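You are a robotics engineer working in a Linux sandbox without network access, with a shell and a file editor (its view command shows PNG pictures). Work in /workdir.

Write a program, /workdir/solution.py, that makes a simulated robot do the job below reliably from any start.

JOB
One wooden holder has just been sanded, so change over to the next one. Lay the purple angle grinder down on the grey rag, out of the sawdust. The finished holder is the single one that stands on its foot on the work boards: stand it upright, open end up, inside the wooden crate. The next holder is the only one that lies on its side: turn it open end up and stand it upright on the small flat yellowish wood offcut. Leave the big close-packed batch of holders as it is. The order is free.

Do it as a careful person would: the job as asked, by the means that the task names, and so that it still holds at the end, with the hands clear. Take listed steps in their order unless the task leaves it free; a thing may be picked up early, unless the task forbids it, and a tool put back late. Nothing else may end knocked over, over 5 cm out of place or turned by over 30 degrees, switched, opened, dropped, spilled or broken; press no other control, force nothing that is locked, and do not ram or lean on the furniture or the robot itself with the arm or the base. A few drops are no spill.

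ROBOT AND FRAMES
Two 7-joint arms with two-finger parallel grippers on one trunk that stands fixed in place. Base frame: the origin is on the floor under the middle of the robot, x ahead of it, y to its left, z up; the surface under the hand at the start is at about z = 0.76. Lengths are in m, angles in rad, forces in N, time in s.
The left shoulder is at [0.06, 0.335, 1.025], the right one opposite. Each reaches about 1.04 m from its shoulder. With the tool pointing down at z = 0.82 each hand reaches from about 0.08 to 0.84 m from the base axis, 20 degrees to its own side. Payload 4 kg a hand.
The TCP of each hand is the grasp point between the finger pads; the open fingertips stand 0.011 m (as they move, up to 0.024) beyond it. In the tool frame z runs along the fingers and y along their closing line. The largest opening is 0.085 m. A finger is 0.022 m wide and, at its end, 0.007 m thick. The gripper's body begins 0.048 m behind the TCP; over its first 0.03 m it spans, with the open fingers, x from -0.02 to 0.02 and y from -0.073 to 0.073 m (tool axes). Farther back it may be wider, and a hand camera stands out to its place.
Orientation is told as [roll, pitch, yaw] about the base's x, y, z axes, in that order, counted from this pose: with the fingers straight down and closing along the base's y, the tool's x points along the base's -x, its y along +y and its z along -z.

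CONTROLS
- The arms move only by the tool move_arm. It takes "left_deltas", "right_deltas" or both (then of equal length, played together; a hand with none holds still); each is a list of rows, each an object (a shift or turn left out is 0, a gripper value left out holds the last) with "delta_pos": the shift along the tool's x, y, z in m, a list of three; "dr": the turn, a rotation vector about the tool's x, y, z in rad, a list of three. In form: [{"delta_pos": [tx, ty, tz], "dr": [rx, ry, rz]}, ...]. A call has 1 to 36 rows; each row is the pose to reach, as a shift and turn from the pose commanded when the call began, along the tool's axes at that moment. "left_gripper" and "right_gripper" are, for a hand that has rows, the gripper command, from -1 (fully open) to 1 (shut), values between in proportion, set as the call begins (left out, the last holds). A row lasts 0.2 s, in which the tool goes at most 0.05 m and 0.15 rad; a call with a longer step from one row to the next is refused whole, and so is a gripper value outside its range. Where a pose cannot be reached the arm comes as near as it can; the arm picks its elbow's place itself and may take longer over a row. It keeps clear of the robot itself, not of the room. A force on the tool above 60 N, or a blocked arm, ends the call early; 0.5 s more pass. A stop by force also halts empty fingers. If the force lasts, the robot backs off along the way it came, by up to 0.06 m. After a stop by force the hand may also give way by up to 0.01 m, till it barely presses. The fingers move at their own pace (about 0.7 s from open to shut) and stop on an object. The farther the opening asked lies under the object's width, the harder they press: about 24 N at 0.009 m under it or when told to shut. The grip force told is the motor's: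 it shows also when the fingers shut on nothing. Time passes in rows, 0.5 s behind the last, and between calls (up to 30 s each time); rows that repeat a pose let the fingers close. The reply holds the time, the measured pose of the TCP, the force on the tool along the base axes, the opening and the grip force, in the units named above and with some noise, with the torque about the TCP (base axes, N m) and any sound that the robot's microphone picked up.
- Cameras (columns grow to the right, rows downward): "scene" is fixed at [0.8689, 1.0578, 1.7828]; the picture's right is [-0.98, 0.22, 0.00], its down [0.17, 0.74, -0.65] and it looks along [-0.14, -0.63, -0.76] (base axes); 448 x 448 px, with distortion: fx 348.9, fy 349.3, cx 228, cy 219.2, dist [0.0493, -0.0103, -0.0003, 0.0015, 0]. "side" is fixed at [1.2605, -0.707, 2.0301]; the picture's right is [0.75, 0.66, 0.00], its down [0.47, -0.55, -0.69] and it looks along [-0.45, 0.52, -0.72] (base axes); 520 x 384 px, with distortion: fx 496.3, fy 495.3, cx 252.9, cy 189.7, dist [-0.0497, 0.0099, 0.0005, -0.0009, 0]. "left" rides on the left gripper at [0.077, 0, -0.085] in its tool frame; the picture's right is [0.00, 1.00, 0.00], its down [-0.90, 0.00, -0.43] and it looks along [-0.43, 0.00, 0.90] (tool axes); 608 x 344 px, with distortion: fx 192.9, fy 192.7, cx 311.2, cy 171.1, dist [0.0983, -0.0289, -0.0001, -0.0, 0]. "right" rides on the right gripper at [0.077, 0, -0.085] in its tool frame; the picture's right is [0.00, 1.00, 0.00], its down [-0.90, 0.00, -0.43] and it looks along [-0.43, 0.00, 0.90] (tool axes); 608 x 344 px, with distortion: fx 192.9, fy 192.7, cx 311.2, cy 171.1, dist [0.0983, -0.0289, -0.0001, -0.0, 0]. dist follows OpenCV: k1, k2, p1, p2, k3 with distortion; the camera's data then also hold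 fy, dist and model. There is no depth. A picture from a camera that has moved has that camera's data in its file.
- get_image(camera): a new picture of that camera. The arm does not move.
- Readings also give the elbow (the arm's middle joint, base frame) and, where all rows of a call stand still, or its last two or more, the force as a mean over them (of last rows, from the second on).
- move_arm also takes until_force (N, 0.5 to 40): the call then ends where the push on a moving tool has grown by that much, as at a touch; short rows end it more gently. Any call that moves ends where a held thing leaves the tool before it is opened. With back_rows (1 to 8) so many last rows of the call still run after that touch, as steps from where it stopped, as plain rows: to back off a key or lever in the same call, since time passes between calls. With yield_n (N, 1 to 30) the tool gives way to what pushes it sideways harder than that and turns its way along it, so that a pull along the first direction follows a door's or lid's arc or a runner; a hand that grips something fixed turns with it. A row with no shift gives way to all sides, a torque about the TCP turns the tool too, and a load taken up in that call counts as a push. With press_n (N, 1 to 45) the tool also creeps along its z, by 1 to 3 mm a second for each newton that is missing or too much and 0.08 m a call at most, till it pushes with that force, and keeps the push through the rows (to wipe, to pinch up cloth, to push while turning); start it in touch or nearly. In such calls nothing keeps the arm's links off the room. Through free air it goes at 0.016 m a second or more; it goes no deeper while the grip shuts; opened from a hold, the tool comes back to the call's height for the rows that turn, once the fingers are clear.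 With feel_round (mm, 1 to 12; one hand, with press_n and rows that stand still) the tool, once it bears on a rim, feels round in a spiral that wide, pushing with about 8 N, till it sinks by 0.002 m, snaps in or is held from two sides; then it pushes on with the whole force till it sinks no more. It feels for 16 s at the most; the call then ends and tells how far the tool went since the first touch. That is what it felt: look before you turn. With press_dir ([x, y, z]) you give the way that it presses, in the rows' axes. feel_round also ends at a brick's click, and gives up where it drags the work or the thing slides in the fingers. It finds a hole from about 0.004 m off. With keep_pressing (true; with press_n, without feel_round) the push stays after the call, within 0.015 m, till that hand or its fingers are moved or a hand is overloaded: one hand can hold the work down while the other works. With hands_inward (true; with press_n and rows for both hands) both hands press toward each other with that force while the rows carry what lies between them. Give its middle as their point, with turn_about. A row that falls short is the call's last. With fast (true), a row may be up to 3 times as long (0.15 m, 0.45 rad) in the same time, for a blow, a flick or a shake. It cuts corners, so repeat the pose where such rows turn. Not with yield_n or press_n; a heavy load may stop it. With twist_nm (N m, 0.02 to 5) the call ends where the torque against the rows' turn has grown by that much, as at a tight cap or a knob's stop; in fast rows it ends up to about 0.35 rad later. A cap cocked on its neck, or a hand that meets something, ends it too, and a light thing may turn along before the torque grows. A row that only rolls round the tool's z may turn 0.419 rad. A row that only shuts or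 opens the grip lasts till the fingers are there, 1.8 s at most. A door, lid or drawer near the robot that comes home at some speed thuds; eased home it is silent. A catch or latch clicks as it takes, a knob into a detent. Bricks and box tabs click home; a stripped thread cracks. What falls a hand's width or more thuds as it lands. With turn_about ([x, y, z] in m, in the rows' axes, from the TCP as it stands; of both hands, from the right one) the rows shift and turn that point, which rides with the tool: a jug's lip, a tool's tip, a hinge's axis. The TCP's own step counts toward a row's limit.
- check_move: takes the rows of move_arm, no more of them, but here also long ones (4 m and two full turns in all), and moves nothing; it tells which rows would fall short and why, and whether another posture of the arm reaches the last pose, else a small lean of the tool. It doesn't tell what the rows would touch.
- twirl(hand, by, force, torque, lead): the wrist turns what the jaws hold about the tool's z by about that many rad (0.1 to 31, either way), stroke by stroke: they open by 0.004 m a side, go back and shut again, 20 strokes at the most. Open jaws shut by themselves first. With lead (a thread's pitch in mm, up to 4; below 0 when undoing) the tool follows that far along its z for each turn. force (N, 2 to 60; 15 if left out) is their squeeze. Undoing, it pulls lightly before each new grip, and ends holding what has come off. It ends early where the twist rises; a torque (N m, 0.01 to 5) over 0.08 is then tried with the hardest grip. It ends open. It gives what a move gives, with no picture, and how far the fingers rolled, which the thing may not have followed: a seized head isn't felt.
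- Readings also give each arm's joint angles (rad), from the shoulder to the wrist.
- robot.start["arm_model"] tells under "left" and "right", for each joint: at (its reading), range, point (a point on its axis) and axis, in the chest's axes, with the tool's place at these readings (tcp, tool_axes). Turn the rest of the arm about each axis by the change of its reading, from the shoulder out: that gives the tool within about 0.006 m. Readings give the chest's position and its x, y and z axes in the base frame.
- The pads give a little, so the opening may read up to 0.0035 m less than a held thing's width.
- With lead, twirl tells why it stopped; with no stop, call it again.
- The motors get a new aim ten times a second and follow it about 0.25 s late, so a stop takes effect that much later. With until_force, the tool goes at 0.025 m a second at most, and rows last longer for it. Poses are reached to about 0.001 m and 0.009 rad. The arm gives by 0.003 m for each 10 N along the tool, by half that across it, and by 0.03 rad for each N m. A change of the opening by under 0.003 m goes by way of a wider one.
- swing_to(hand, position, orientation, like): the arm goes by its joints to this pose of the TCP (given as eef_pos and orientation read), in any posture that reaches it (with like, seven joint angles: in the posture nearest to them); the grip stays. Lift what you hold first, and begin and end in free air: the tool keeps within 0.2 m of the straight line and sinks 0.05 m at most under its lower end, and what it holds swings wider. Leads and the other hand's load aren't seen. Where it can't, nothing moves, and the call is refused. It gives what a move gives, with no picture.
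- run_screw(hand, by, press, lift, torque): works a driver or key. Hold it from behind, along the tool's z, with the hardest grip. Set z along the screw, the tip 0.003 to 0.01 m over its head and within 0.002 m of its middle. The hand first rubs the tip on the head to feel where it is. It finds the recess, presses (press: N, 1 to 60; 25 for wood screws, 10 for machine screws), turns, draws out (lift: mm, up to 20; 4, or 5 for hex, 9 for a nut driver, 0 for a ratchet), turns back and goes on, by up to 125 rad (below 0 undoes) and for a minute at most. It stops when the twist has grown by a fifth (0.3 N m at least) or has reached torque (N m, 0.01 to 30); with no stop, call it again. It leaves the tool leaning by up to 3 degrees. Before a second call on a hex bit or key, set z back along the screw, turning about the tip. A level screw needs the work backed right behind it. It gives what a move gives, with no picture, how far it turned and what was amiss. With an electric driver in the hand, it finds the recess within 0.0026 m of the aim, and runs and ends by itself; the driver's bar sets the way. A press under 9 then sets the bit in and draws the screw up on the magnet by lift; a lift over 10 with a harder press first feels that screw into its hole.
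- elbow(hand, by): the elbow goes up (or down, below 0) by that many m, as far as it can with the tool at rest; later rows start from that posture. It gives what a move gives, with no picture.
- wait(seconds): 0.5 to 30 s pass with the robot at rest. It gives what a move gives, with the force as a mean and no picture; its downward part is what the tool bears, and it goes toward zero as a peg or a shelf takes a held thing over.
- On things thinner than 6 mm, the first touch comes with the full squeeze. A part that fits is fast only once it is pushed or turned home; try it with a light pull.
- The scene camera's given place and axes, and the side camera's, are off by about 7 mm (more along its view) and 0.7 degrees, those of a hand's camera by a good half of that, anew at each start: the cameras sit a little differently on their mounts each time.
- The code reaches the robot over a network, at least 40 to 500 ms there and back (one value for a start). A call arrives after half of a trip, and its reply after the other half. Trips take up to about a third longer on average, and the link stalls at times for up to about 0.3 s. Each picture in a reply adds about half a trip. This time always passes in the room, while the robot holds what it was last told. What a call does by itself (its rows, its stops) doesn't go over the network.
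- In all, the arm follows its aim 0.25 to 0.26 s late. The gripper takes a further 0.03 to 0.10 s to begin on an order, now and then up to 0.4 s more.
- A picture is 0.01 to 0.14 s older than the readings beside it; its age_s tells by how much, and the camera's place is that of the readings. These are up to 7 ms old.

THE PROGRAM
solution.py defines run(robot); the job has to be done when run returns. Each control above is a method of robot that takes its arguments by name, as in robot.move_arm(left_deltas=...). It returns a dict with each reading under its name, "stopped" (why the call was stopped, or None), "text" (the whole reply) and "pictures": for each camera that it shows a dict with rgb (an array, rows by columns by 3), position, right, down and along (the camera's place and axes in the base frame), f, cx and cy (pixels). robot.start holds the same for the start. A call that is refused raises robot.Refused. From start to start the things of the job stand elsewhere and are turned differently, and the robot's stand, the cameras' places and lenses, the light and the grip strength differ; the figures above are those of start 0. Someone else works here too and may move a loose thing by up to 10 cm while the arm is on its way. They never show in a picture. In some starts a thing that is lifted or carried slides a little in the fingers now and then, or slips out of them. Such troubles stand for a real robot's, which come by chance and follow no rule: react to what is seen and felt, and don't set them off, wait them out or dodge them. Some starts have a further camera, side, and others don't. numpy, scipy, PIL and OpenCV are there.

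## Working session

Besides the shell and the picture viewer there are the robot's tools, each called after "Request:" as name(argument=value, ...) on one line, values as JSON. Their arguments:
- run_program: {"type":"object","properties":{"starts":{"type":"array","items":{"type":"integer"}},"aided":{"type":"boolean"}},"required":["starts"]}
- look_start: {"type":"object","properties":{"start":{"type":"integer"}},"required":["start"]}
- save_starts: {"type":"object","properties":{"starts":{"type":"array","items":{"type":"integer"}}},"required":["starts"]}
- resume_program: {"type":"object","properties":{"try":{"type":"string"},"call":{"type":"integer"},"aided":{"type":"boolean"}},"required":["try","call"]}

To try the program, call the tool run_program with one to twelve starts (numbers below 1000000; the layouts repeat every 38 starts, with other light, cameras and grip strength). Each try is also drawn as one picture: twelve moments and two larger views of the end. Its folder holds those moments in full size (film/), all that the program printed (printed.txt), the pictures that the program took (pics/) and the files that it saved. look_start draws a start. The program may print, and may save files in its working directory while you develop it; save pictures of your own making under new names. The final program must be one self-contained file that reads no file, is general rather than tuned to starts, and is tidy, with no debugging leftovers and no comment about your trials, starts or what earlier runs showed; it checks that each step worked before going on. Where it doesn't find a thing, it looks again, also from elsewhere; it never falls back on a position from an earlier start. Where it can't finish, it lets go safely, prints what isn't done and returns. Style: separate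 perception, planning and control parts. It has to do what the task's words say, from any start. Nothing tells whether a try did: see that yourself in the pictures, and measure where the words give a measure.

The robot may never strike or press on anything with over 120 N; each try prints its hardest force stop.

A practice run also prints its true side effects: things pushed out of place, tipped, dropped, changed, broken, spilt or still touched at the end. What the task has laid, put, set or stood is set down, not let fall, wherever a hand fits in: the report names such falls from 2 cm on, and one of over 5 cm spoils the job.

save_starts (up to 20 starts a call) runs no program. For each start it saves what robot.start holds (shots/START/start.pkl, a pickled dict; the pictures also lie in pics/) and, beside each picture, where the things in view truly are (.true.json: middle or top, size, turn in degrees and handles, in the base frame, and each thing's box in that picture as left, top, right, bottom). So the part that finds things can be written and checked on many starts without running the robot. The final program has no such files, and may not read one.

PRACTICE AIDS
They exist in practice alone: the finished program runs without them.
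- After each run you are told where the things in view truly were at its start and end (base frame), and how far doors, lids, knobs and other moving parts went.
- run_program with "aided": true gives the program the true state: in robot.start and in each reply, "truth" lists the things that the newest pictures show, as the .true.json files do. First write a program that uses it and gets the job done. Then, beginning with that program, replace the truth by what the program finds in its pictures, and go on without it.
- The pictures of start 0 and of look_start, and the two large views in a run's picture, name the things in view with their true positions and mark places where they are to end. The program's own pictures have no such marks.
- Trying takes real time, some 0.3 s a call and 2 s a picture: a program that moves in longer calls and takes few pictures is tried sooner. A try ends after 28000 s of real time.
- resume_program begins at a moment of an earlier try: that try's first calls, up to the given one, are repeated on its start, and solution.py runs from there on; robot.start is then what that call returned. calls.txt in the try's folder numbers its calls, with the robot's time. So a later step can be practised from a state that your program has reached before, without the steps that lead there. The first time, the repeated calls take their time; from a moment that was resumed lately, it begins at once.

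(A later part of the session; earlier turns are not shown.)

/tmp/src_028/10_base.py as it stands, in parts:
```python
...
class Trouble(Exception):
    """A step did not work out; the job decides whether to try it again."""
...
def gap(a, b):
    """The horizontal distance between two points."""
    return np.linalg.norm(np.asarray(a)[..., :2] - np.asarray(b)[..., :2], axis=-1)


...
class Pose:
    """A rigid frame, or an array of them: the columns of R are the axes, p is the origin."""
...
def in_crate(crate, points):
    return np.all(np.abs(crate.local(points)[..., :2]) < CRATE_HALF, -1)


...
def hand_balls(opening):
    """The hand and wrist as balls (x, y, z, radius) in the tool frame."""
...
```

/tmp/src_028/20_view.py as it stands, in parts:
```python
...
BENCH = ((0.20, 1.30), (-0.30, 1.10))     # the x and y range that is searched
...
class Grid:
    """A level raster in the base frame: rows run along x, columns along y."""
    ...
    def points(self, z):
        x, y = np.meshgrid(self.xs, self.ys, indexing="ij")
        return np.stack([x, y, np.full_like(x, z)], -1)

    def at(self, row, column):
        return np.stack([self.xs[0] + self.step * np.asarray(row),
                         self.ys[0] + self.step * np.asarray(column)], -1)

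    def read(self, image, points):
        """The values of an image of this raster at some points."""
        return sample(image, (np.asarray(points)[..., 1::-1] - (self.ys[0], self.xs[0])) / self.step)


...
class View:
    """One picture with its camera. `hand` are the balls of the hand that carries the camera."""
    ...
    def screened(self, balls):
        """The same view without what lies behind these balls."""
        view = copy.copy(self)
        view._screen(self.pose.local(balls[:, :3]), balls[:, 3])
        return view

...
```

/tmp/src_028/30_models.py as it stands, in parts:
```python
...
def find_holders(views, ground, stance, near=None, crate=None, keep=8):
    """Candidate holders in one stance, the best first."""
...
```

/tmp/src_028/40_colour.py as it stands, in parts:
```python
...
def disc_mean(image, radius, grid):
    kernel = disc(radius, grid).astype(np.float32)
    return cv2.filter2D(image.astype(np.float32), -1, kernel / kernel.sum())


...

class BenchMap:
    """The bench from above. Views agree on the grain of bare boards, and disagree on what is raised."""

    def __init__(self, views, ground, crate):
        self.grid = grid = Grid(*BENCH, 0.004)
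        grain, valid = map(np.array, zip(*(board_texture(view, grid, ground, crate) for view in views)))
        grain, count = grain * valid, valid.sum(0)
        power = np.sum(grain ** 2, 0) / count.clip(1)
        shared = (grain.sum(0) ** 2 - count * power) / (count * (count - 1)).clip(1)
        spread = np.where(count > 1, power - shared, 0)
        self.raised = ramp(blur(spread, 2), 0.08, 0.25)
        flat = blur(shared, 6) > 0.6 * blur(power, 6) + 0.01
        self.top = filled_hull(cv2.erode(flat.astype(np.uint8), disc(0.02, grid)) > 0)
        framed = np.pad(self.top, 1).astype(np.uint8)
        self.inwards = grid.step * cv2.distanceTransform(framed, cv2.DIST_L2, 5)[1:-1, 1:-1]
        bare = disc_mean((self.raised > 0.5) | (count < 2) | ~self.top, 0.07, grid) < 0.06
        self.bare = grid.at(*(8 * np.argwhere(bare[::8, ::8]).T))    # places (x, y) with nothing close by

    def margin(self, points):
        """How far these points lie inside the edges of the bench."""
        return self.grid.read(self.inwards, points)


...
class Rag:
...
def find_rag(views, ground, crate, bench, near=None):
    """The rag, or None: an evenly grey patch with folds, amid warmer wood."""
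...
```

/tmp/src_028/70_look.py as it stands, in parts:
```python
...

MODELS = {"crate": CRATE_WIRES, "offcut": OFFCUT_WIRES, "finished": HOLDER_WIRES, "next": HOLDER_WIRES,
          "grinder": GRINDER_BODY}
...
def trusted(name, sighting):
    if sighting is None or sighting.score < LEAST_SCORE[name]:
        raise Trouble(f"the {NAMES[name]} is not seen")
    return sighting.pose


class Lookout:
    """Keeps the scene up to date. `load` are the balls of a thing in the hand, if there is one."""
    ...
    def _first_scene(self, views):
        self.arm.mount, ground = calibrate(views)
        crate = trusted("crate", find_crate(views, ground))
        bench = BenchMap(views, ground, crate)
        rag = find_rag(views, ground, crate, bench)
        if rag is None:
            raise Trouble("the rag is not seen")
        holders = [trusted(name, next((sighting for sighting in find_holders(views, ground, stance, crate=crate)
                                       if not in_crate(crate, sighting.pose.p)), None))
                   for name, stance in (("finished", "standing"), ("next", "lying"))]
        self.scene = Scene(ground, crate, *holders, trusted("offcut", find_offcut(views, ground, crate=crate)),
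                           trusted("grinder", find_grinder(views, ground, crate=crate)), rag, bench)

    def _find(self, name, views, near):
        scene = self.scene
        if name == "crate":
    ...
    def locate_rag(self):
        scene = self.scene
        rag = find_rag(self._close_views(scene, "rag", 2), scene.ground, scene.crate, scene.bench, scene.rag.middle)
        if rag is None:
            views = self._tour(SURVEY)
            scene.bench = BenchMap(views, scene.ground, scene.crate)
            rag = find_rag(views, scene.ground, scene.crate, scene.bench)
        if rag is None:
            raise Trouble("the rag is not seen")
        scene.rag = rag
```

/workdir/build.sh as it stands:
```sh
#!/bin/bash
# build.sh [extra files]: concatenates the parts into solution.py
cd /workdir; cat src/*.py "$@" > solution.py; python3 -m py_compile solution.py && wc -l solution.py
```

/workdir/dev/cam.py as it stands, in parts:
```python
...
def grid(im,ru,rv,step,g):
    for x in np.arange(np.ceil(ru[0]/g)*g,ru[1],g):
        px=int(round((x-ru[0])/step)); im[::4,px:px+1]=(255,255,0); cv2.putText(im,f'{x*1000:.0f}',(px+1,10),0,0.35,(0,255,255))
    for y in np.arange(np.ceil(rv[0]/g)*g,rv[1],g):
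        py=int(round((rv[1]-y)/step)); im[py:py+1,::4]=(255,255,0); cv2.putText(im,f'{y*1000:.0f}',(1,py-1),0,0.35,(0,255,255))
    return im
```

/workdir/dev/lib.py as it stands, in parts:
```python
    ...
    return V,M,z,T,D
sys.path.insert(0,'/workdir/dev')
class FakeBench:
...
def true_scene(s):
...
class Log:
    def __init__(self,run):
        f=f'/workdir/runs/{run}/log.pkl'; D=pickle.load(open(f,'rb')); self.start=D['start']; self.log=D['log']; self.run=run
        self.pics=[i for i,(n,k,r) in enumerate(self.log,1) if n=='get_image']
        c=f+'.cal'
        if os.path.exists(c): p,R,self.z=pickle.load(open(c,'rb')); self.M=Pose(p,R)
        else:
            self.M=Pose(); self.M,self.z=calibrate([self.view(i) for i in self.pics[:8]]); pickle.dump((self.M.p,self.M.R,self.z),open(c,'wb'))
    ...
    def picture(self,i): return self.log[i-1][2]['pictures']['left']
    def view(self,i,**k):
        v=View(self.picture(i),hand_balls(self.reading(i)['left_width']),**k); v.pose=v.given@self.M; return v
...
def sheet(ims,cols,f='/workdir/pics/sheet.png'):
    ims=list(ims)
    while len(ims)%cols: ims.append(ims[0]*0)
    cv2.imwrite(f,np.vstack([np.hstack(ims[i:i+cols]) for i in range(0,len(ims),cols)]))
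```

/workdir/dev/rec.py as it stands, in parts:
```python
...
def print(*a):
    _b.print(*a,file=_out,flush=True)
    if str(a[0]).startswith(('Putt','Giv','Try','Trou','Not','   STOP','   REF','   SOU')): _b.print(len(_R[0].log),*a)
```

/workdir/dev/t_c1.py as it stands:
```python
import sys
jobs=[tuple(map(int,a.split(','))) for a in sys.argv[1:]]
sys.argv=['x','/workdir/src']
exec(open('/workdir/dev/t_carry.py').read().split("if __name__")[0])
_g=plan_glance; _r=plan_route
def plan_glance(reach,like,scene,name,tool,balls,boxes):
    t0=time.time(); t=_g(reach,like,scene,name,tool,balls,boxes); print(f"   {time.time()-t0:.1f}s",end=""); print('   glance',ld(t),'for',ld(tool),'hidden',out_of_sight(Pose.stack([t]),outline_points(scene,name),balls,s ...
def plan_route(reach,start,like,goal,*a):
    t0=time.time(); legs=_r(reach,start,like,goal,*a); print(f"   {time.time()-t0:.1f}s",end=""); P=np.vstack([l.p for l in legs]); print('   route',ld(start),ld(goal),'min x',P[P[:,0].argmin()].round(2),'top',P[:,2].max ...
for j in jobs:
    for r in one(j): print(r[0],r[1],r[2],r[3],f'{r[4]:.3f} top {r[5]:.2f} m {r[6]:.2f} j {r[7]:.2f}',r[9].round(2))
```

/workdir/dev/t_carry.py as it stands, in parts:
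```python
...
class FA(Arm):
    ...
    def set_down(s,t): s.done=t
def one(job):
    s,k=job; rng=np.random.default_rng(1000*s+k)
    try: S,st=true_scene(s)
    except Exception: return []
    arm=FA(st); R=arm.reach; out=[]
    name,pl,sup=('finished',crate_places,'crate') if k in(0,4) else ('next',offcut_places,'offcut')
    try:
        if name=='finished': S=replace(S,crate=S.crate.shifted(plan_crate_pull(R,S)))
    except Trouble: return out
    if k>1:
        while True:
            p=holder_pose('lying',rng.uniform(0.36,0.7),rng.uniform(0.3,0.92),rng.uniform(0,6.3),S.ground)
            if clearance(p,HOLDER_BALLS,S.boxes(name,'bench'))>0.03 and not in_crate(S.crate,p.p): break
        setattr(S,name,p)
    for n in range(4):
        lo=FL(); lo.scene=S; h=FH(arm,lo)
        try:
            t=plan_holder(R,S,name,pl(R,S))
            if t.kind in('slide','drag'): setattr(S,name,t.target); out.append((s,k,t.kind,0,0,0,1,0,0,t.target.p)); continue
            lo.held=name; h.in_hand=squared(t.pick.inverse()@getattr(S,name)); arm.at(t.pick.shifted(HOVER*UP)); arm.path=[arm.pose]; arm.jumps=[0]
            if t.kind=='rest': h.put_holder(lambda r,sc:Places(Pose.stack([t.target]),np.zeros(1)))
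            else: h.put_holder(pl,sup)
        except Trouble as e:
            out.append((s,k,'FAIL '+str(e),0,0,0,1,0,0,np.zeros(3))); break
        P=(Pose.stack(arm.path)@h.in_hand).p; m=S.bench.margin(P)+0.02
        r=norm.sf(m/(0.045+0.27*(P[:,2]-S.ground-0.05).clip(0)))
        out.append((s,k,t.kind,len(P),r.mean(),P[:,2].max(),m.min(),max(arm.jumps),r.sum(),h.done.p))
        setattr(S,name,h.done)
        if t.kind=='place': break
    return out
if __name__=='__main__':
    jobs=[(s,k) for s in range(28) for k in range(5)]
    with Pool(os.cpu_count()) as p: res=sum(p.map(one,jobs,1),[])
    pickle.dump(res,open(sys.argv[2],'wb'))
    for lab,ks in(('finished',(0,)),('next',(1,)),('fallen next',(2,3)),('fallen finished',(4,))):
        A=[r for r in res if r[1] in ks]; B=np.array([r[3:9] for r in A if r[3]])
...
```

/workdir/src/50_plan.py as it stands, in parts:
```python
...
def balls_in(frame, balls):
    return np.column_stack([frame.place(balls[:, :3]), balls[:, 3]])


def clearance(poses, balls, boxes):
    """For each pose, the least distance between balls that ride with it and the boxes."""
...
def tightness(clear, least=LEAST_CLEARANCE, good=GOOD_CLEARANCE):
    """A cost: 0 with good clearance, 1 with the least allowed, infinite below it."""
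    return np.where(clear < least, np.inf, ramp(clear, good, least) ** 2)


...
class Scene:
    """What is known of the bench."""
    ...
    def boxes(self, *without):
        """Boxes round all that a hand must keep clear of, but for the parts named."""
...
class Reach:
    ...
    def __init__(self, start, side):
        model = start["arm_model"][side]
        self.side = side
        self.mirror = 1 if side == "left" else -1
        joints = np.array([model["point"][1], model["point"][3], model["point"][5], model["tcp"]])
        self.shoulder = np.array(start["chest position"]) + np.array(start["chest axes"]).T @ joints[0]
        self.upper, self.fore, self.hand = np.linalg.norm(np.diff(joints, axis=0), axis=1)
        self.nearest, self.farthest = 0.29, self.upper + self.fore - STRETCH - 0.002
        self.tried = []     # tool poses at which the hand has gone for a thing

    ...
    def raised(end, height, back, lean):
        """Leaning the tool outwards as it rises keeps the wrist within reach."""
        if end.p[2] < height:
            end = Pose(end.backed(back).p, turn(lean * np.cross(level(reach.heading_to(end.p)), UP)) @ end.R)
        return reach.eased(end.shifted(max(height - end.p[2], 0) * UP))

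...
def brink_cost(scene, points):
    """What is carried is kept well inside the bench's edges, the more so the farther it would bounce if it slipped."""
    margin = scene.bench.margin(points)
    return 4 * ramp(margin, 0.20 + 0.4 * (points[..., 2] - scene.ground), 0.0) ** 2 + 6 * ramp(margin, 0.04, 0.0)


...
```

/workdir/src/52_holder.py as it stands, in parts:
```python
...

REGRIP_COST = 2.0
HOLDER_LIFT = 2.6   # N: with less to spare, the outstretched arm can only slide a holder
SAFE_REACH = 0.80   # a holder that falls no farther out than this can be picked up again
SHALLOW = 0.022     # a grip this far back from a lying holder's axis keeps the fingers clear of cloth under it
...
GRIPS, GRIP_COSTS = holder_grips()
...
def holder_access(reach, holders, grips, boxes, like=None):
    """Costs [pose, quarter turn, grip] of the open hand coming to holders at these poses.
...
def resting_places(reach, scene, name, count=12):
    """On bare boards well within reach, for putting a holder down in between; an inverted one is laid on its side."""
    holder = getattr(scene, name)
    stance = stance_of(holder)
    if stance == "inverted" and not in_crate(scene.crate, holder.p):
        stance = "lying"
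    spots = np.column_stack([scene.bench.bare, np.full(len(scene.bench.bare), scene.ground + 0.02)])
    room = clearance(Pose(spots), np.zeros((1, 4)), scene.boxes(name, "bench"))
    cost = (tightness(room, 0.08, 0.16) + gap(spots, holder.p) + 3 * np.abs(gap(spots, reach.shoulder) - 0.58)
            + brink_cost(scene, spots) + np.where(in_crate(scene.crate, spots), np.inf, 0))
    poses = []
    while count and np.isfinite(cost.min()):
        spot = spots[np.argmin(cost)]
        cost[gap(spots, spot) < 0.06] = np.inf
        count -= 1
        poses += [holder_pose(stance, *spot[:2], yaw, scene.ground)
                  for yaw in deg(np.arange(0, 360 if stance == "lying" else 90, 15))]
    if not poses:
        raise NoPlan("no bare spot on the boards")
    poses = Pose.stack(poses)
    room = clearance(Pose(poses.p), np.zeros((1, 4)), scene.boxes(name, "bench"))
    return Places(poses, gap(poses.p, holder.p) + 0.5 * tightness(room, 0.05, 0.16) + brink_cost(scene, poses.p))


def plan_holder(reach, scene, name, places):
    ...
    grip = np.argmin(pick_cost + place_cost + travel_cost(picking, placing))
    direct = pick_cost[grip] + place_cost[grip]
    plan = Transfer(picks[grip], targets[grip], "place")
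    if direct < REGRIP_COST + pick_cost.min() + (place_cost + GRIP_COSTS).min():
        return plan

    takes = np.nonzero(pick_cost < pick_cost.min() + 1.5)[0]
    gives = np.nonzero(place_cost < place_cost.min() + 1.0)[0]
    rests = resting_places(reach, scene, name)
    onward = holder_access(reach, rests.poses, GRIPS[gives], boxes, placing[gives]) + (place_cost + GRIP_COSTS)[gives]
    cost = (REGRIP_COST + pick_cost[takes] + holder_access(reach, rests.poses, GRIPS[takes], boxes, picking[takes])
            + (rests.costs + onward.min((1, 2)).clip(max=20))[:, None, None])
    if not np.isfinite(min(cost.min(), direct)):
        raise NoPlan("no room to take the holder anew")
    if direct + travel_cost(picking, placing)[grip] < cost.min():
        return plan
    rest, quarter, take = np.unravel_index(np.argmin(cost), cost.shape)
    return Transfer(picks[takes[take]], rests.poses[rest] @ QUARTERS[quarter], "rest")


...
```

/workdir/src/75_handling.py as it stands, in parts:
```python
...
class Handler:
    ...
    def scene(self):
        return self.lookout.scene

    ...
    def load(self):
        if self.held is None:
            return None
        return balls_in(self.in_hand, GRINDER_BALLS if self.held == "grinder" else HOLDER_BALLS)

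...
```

```bash
cd /workdir && python3 - <<'E'
p='src/40_colour.py'; s=open(p).read()
s=s.replace('''    """The bench from above. Views agree on the grain of bare boards, and disagree on what is raised."""

    def __init__(self, views, ground, crate):
        self.grid = grid = Grid(*BENCH, 0.004)
''','''    """The bench from above, without the holders. Views agree on bare boards, and disagree on what is raised."""

    def __init__(self, views, ground, crate, holders):
        self.grid = grid = Grid(*BENCH, 0.004)
        views = [view.screened(np.vstack([balls_in(holder, HOLDER_SCREEN) for holder in holders])) for view in views]
''')
s=s.replace('''        bare = disc_mean((self.raised > 0.5) | (count < 2) | ~self.top, 0.07, grid) < 0.06
''','''        unseen = (count < 2) & (np.min([gap(grid.points(0), holder.p) for holder in holders], 0) > 0.10)
        bare = disc_mean((self.raised > 0.5) | unseen | ~self.top, 0.07, grid) < 0.06
''')
s=s.replace('''class BenchMap:''','''HOLDER_SCREEN = np.array([(0.0, 0.0, along, 0.055) for along in (-0.04, 0.0, 0.04)])


class BenchMap:''')
open(p,'w').write(s)
p='src/70_look.py'; s=open(p).read()
old=s[s.index('        bench = BenchMap(views, ground, crate)'):s.index('        self.scene = Scene(')]
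new='''        holders = [trusted(name, next((sighting for sighting in find_holders(views, ground, stance, crate=crate)
                                       if not in_crate(crate, sighting.pose.p)), None))
                   for name, stance in (("finished", "standing"), ("next", "lying"))]
        bench = BenchMap(views, ground, crate, holders)
        rag = find_rag(views, ground, crate, bench)
        if rag is None:
            raise Trouble("the rag is not seen")
'''
s=s.replace(old,new)
s=s.replace('BenchMap(views, scene.ground, scene.crate)','BenchMap(views, scene.ground, scene.crate, (scene.finished, scene.next))')
open(p,'w').write(s)
E
sed -n 129,136p src/20_view.py
cat > dev/maps.py <<'E'
import sys; sys.path.insert(0,'/workdir/dev')
from lib import *
class A: pass
def scene_of(run):
    f=f'/tmp/scenes/{run}.pkl'
    L=Log.__new__(Log); D=pickle.load(open(f'/workdir/runs/{run}/log.pkl','rb')); L.log=D['log']
    pics=[i for i,(n,k,r) in enumerate(L.log,1) if n=='get_image'][:8]
    lo=Lookout(A()); lo._first_scene([View(L.picture(i),hand_balls(0.085)) for i in pics]); S=lo.scene
    d=dict(ground=S.ground,poses={n:(getattr(S,n).p,getattr(S,n).R) for n in('crate','finished','next','offcut','grinder')},rag=(S.rag.outline,S.rag.middle),bench={k:v for k,v in vars(S.bench).items() if k!='grid'},start={k:D['start'][k] for k in('arm_model','chest position','chest axes')})
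    os.makedirs('/tmp/scenes',exist_ok=True); pickle.dump(d,open(f,'wb'))
    return S
if __name__=='__main__':
    ims=[]
    for run in sys.argv[1:]:
        S=scene_of(run); B=S.bench; im=np.dstack([B.top*120+B.raised*100]*3).astype(np.uint8)
        spots=np.column_stack([B.bare, np.full(len(B.bare), S.ground + 0.02)]); room=clearance(Pose(spots), np.zeros((1, 4)), S.boxes('next', "bench"))
        def px(p): return tuple(int(v) for v in ((np.array(p[:2])-B.grid.at(0,0))/0.004)[::-1])
        for s,r in zip(spots,room): cv2.circle(im,px(s),2,(0,255,0) if r>0.08 and not in_crate(S.crate,s) else (0,0,255),-1)
        for n in('finished','next','offcut','grinder','crate'): cv2.putText(im,n[0],px(getattr(S,n).p),0,0.5,(0,255,255),2)
        cv2.line(im,px((0.305,-0.3)),px((0.305,1.1)),(255,0,0)); ims.append(im); print(run,S.rag.middle.round(3))
    sheet(ims,3,'/tmp/b.png')
E
python3 dev/maps.py 030_start{81,32,86,115,7,49}
```

```text
        reach = np.full(rays.shape[:2], FAR, np.float32)
        for centre, radius in zip(centres, radii + 0.007):
            distance = np.linalg.norm(centre)
            if centre[2] > 0 and distance > radius:
                reach[(rays @ centre > np.sqrt(distance ** 2 - radius ** 2)) & (reach > distance)] = distance
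        self.free_range = np.minimum(self.free_range, cv2.resize(reach, size, interpolation=cv2.INTER_NEAREST))
        self.free = (self.free_range >= FAR).astype(np.float32)

030_start81 [0.607 0.192]
030_start32 [0.608 0.189]
030_start86 [0.606 0.187]
030_start115 [0.608 0.193]
030_start7 [0.607 0.195]
030_start49 [0.608 0.19 ]
```

View /tmp/b.png

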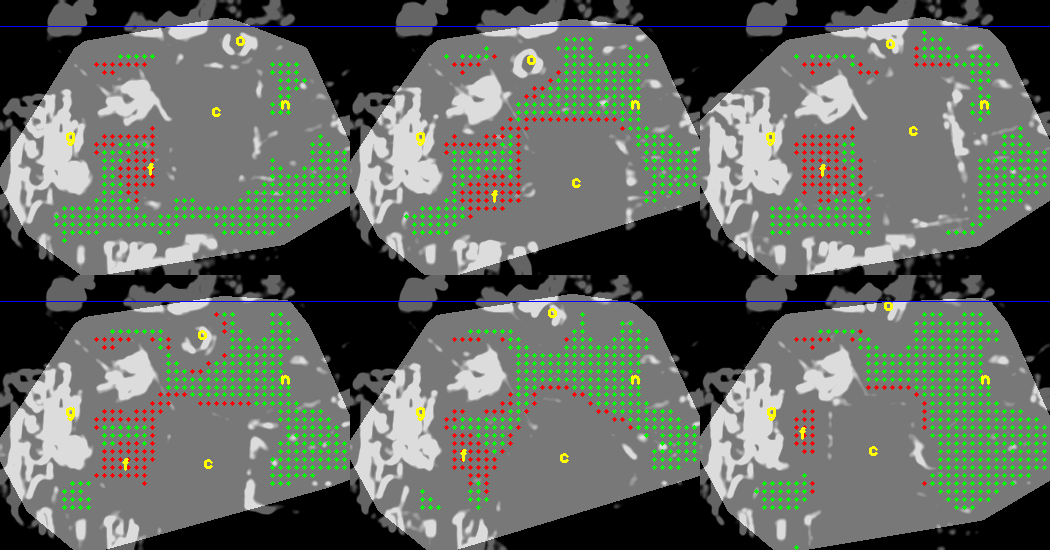

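```bash
cd /workdir && python3 - <<'E'
p='src/52_holder.py'; s=open(p).read()
s=s.replace('''    cost = (tightness(room, 0.08, 0.16) + gap(spots, holder.p) + 3 * np.abs(gap(spots, reach.shoulder) - 0.58)
            + brink_cost(scene, spots) + np.where(in_crate(scene.crate, spots), np.inf, 0))''','''    distance = gap(spots, reach.shoulder)
    cost = (tightness(room, 0.08, 0.16) + gap(spots, holder.p) + 3 * np.abs(distance - 0.58)
            + 0.2 * brink_cost(scene, spots) + 3 * (distance > SAFE_REACH)
            + np.where(in_crate(scene.crate, spots), np.inf, 0))''')
old=s[s.index('    rests = resting_places(reach, scene, name)\n'):s.index('    if not np.isfinite(min(cost.min(), direct)):')]
new='''    for count in (12, 36):
        rests = resting_places(reach, scene, name, count)
        onward = holder_access(reach, rests.poses, GRIPS[gives], boxes, placing[gives])
        onward = np.min(onward + (place_cost + GRIP_COSTS)[gives], (1, 2))
        onward = np.minimum(onward, DEAD_END_COST + 10 * np.abs(gap(rests.poses.p, reach.shoulder) - 0.58))
        cost = (REGRIP_COST + pick_cost[takes] + holder_access(reach, rests.poses, GRIPS[takes], boxes, picking[takes])
                + (rests.costs + onward)[:, None, None])
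        if min(cost.min(), direct) < DEAD_END_COST:
            break
'''
s=s.replace(old,new)
s=s.replace('''REGRIP_COST = 2.0
''','''REGRIP_COST = 2.0
DEAD_END_COST = 20.0    # of a rest from which no single transfer leads on to the goal
''')
open(p,'w').write(s)
E
sed -n 7,14p src/52_holder.py
python3 - <<'E'
import glob,os
best={}
for f in sorted(glob.glob('/workdir/runs/0[23]*/log.pkl')):
    r=f.split('/')[-2]
    if r[:3] in('020','023','026','027','030'): best[int(r.split('start')[1])%38]=r
print(len(best),sorted(best)); open('/tmp/runs.txt','w').write('\n'.join(best.values()))
E
export OMP_NUM_THREADS=1 OPENBLAS_NUM_THREADS=1; time (xargs -a /tmp/runs.txt -n 15 -P 2 python3 dev/maps.py | awk '{printf "%s%s%s ",$2,$3,$4}')
```

```text
REGRIP_COST = 2.0
DEAD_END_COST = 20.0    # of a rest from which no single transfer leads on to the goal
HOLDER_LIFT = 2.6   # N: with less to spare, the outstretched arm can only slide a holder
SAFE_REACH = 0.80   # a holder that falls no farther out than this can be picked up again
SHALLOW = 0.022     # a grip this far back from a lying holder's axis keeps the fingers clear of cloth under it
# Where fingertips can bear on a holder: half the length and width of that part, and its height over the middle.
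TOP_FACE = {"lying": (0.025, 0.010, 0.032), "inverted": (0.010, 0.010, 0.051), "standing": (0.026, 0.026, 0.059)}

29 [0, 1, 2, 3, 4, 5, 6, 7, 8, 9, 10, 11, 12, 13, 14, 15, 16, 17, 18, 19, 20, 21, 22, 23, 24, 25, 26, 27, 32]
Still running in the background as job /tmp/bash_jobs.1000/7531c9520699 (pid 10060).
```

```bash
cd /workdir && ls /tmp/scenes | wc -l; cat /tmp/bash_jobs.1000/7531c9520699/stderr | tail -5
python3 - <<'E'
s=open('/workdir/dev/t_carry.py').read()
s=s.replace('''    try: S,st=true_scene(s)
    except Exception: return []
''','''    S,st=real_scene(s)
''')
s=s.replace('def one(job):','''RUNS={int(r.split('start')[1])%38:r for r in open('/tmp/runs.txt').read().split()}
def real_scene(s):
    d=pickle.load(open(f'/tmp/scenes/{RUNS[s]}.pkl','rb')); B=BenchMap.__new__(BenchMap); vars(B).update(d['bench']); B.grid=Grid(*BENCH,0.004)
    return Scene(d['ground'],rag=Rag(*d['rag']),bench=B,**{n:Pose(*v) for n,v in d['poses'].items()}),d['start']
def one(job):''')
s=s.replace("m=S.bench.margin(P)+0.02","m=np.minimum(P[:,0]-0.305-(X0-0.635),1.17-P[:,0])")
s=s.replace("    arm=FA(st); R=arm.reach; out=[]","    arm=FA(st); R=arm.reach; out=[]; X0=S.next.p[0]")
s=s.replace("rng.uniform(0.36,0.7),rng.uniform(0.3,0.92)","*((rng.uniform(0.36,0.7),rng.uniform(0.3,0.92)) if name=='next' else (rng.uniform(0.6,1.0),rng.uniform(0.05,0.45)))")
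s=s.replace("for s in range(28) for k in range(5)","for s in RUNS for k in range(6)").replace("k in(0,4)","k in(0,4,5)").replace("('fallen finished',(4,))","('fallen finished',(4,5))")
s=s.replace("        if t.kind=='place': break\n    return out","        if t.kind=='place': break\n    else: out.append((s,k,'FAIL loop',0,0,0,1,0,0,np.zeros(3)))\n    return out").replace("for n in range(4):","for n in range(5):")
open('/workdir/dev/t_carry.py','w').write(s)
E
```

```text
28
```

```bash
cd /workdir && tail -n 5 /tmp/bash_jobs.1000/7531c9520699/stdout | cut -c1-900; export OMP_NUM_THREADS=1 OPENBLAS_NUM_THREADS=1; time python3 dev/t_carry.py /workdir/src /tmp/c1.pkl
python3 - <<'E'
import pickle,numpy as np,collections
b=pickle.load(open('/tmp/c1.pkl','rb'))
print(collections.Counter(collections.Counter((r[0],r[1]) for r in b).values()))
for r in b:
    if r[3] and (r[4]>0.08 or r[7]>0.5): print(r[0],r[1],r[2],r[3],f'{r[4]:.3f} top {r[5]:.2f} m {r[6]:.2f} j {r[7]:.2f}',r[9].round(2))
print([tuple(r[9][:2].round(2).tolist()) for r in b if r[1]==1 and r[2]=='rest'])
E
```

```text
# Where fingertips can bear on a holder: half the length and width of that part, and its height over the middle.
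TOP_FACE = {"lying": (0.025, 0.010, 0.032), "inverted": (0.010, 0.010, 0.051), "standing": (0.026, 0.026, 0.059)}

29 [0, 1, 2, 3, 4, 5, 6, 7, 8, 9, 10, 11, 12, 13, 14, 15, 16, 17, 18, 19, 20, 21, 22, 23, 24, 25, 26, 27, 32]
[0.6050.153] [0.6090.19] [0.610.189] [0.6090.195] [0.6610.223] [0.6070.192] [0.6090.189] [0.6080.189] [0.6070.194] [0.6080.193] [0.6060.187] [0.6090.191] [0.6070.188] [0.6080.189] [0.6090.194] [0.6080.193] [0.6070.188] [0.6080.195] [0.6070.195] [0.6070.19] [0.6080.19] [0.6070.189] [0.6070.191] [0.6060.156] [0.6070.194] [0.6110.187] [0.6110.189] [0.610.193] [0.6580.184] 
Still running in the background as job /tmp/bash_jobs.1000/e8f9b837c537 (pid 10112).
```

```bash
cd /workdir; J=/tmp/bash_jobs.1000/e8f9b837c537; ls $J; cat $J/rc 2>/dev/null; tail -n +6 $J/stdout | cut -c1-900; cat $J/stderr | tail -5; pgrep -af t_carry
```

```text
pid
rc
stderr
stdout
waiter
0
finished: carries 36 slides 0 fails 0 rows 46 risk 0.0006 top 1.078 minmargin 0.233 off 0 jumps>0.3 0 >0.6 0
next: carries 57 slides 3 fails 0 rows 36 risk 0.0110 top 0.902 minmargin 0.189 off 1 jumps>0.3 0 >0.6 0
fallen next: carries 63 slides 0 fails 0 rows 63 risk 0.0235 top 0.939 minmargin 0.114 off 2 jumps>0.3 0 >0.6 0
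fallen finished: carries 101 slides 17 fails 0 rows 59 risk 0.0019 top 1.063 minmargin 0.234 off 0 jumps>0.3 2 >0.6 1
[]
Counter({1: 90, 2: 65, 3: 19})
22 4 place 107 0.001 top 1.13 m 0.18 j 0.83 [0.93 0.52 0.85]
5 1 place 63 0.217 top 1.05 m 0.02 j 0.14 [0.38 0.64 0.87]
5 2 place 105 0.316 top 1.05 m 0.01 j 0.14 [0.38 0.64 0.87]
5 3 place 105 0.291 top 1.07 m 0.01 j 0.13 [0.38 0.64 0.87]
10 3 place 57 0.087 top 1.05 m 0.05 j 0.14 [0.39 0.44 0.86]
10 4 place 99 0.001 top 1.10 m 0.23 j 0.51 [0.72 0.49 0.85]
[(0.55, 0.72), (0.62, 0.69), (0.42, 0.6), (0.62, 0.69), (0.55, 0.76), (0.55, 0.76), (0.55, 0.76), (0.55, 0.76), (0.49, 0.82), (0.58, 0.79), (0.55, 0.79), (0.55, 0.76), (0.62, 0.72), (0.62, 0.72), (0.62, 0.69), (0.52, 0.76), (0.55, 0.72), (0.58, 0.69), (0.65, 0.63), (0.52, 0.85), (0.62, 0.72), (0.58, 0.76), (0.62, 0.72), (0.55, 0.76), (0.52, 0.79), (0.62, 0.72), (0.52, 0.79), (0.55, 0.76)]

real	10m10.584s
user	18m19.812s
sys	1m30.763s
```

```bash
cd /workdir && export OMP_NUM_THREADS=1 OPENBLAS_NUM_THREADS=1; python3 - <<'E'
import pickle,numpy as np
for r in open('/tmp/runs.txt').read().split():
    d=pickle.load(open(f'/tmp/scenes/{r}.pkl','rb')); m=d['rag'][1]
    if np.linalg.norm(m-[0.608,0.19])>0.012:
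        T=pickle.load(open(f'runs/{r}/log.pkl','rb'))['start'].get('truth') or []
        print(r,m.round(3),[t['centre'] for t in T if t['name']=='grey rag'],d['poses']['next'][0].round(3))
E
python3 dev/t_c1.py 5,1 5,2 10,3
```

```text
026_start100 [0.606 0.156] [[0.6, 0.139, 0.795]] [0.634 0.772 0.816]
027_start98 [0.658 0.184] [[0.65, 0.189, 0.795]] [0.685 0.82  0.816]
026_start99 [0.605 0.153] [[0.6, 0.139, 0.795]] [0.634 0.771 0.816]
026_start80 [0.661 0.223] [[0.65, 0.239, 0.795]] [0.685 0.87  0.816]
   0.0s   route (0.64,0.82,0.85 h106 l13^) (0.52,0.85,0.85 h-45 l13^) min x [0.52 0.85 0.85] top 0.85
   0.4s   glance (0.38,0.72,0.94 h-4 l40v) for (0.38,0.64,0.90 h-26 l80v) hidden [0.625] m 0.07
   0.2s   route (0.54,0.83,0.85 h135 l7^) (0.38,0.72,0.94 h-4 l40v) min x [0.38 0.72 1.05] top 1.05
   0.1s   route (0.38,0.72,0.94 h-4 l40v) (0.38,0.64,0.93 h-26 l80v) min x [0.32 0.67 0.95] top 0.98
5 1 rest 55 0.000 top 0.85 m 0.22 j 0.26 [0.52 0.85 0.82]
5 1 place 63 0.217 top 1.05 m 0.02 j 0.14 [0.38 0.64 0.87]
   0.3s   glance (0.34,0.47,0.95 h77 l25^) for (0.38,0.64,0.87 h-11 l80^) hidden [0.] m 0.05
   0.3s   route (0.47,0.87,0.85 h-95 l7v) (0.34,0.47,0.95 h77 l25^) min x [0.34 0.47 1.05] top 1.05
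   0.5s   route (0.34,0.47,0.95 h77 l25^) (0.38,0.64,0.90 h-11 l80^) min x [0.32 0.65 0.98] top 1.0
5 2 place 105 0.316 top 1.05 m 0.01 j 0.14 [0.38 0.64 0.87]
   0.0s   route (0.57,0.76,0.84 h0 l23^) (0.51,0.80,0.84 h-45 l23^) min x [0.51 0.8  0.84] top 0.84
   0.4s   glance (0.42,0.54,0.93 h-55 l60v) for (0.39,0.44,0.89 h-55 l80v) hidden [0.625] m 0.15
   0.3s   route (0.54,0.77,0.85 h135 l7^) (0.42,0.54,0.93 h-55 l60v) min x [0.39 0.58 1.05] top 1.05
   0.0s   route (0.42,0.54,0.93 h-55 l60v) (0.39,0.44,0.92 h-55 l80v) min x [0.36 0.49 0.94] top 0.96
10 3 rest 17 0.000 top 0.85 m 0.22 j 0.07 [0.52 0.79 0.82]
10 3 place 57 0.087 top 1.05 m 0.05 j 0.14 [0.39 0.44 0.86]
```

```bash
cd /workdir && awk 'length>120{print FILENAME": "FNR}' src/*.py; ./build.sh dev/rec.py
```

```text
2674 solution.py
```

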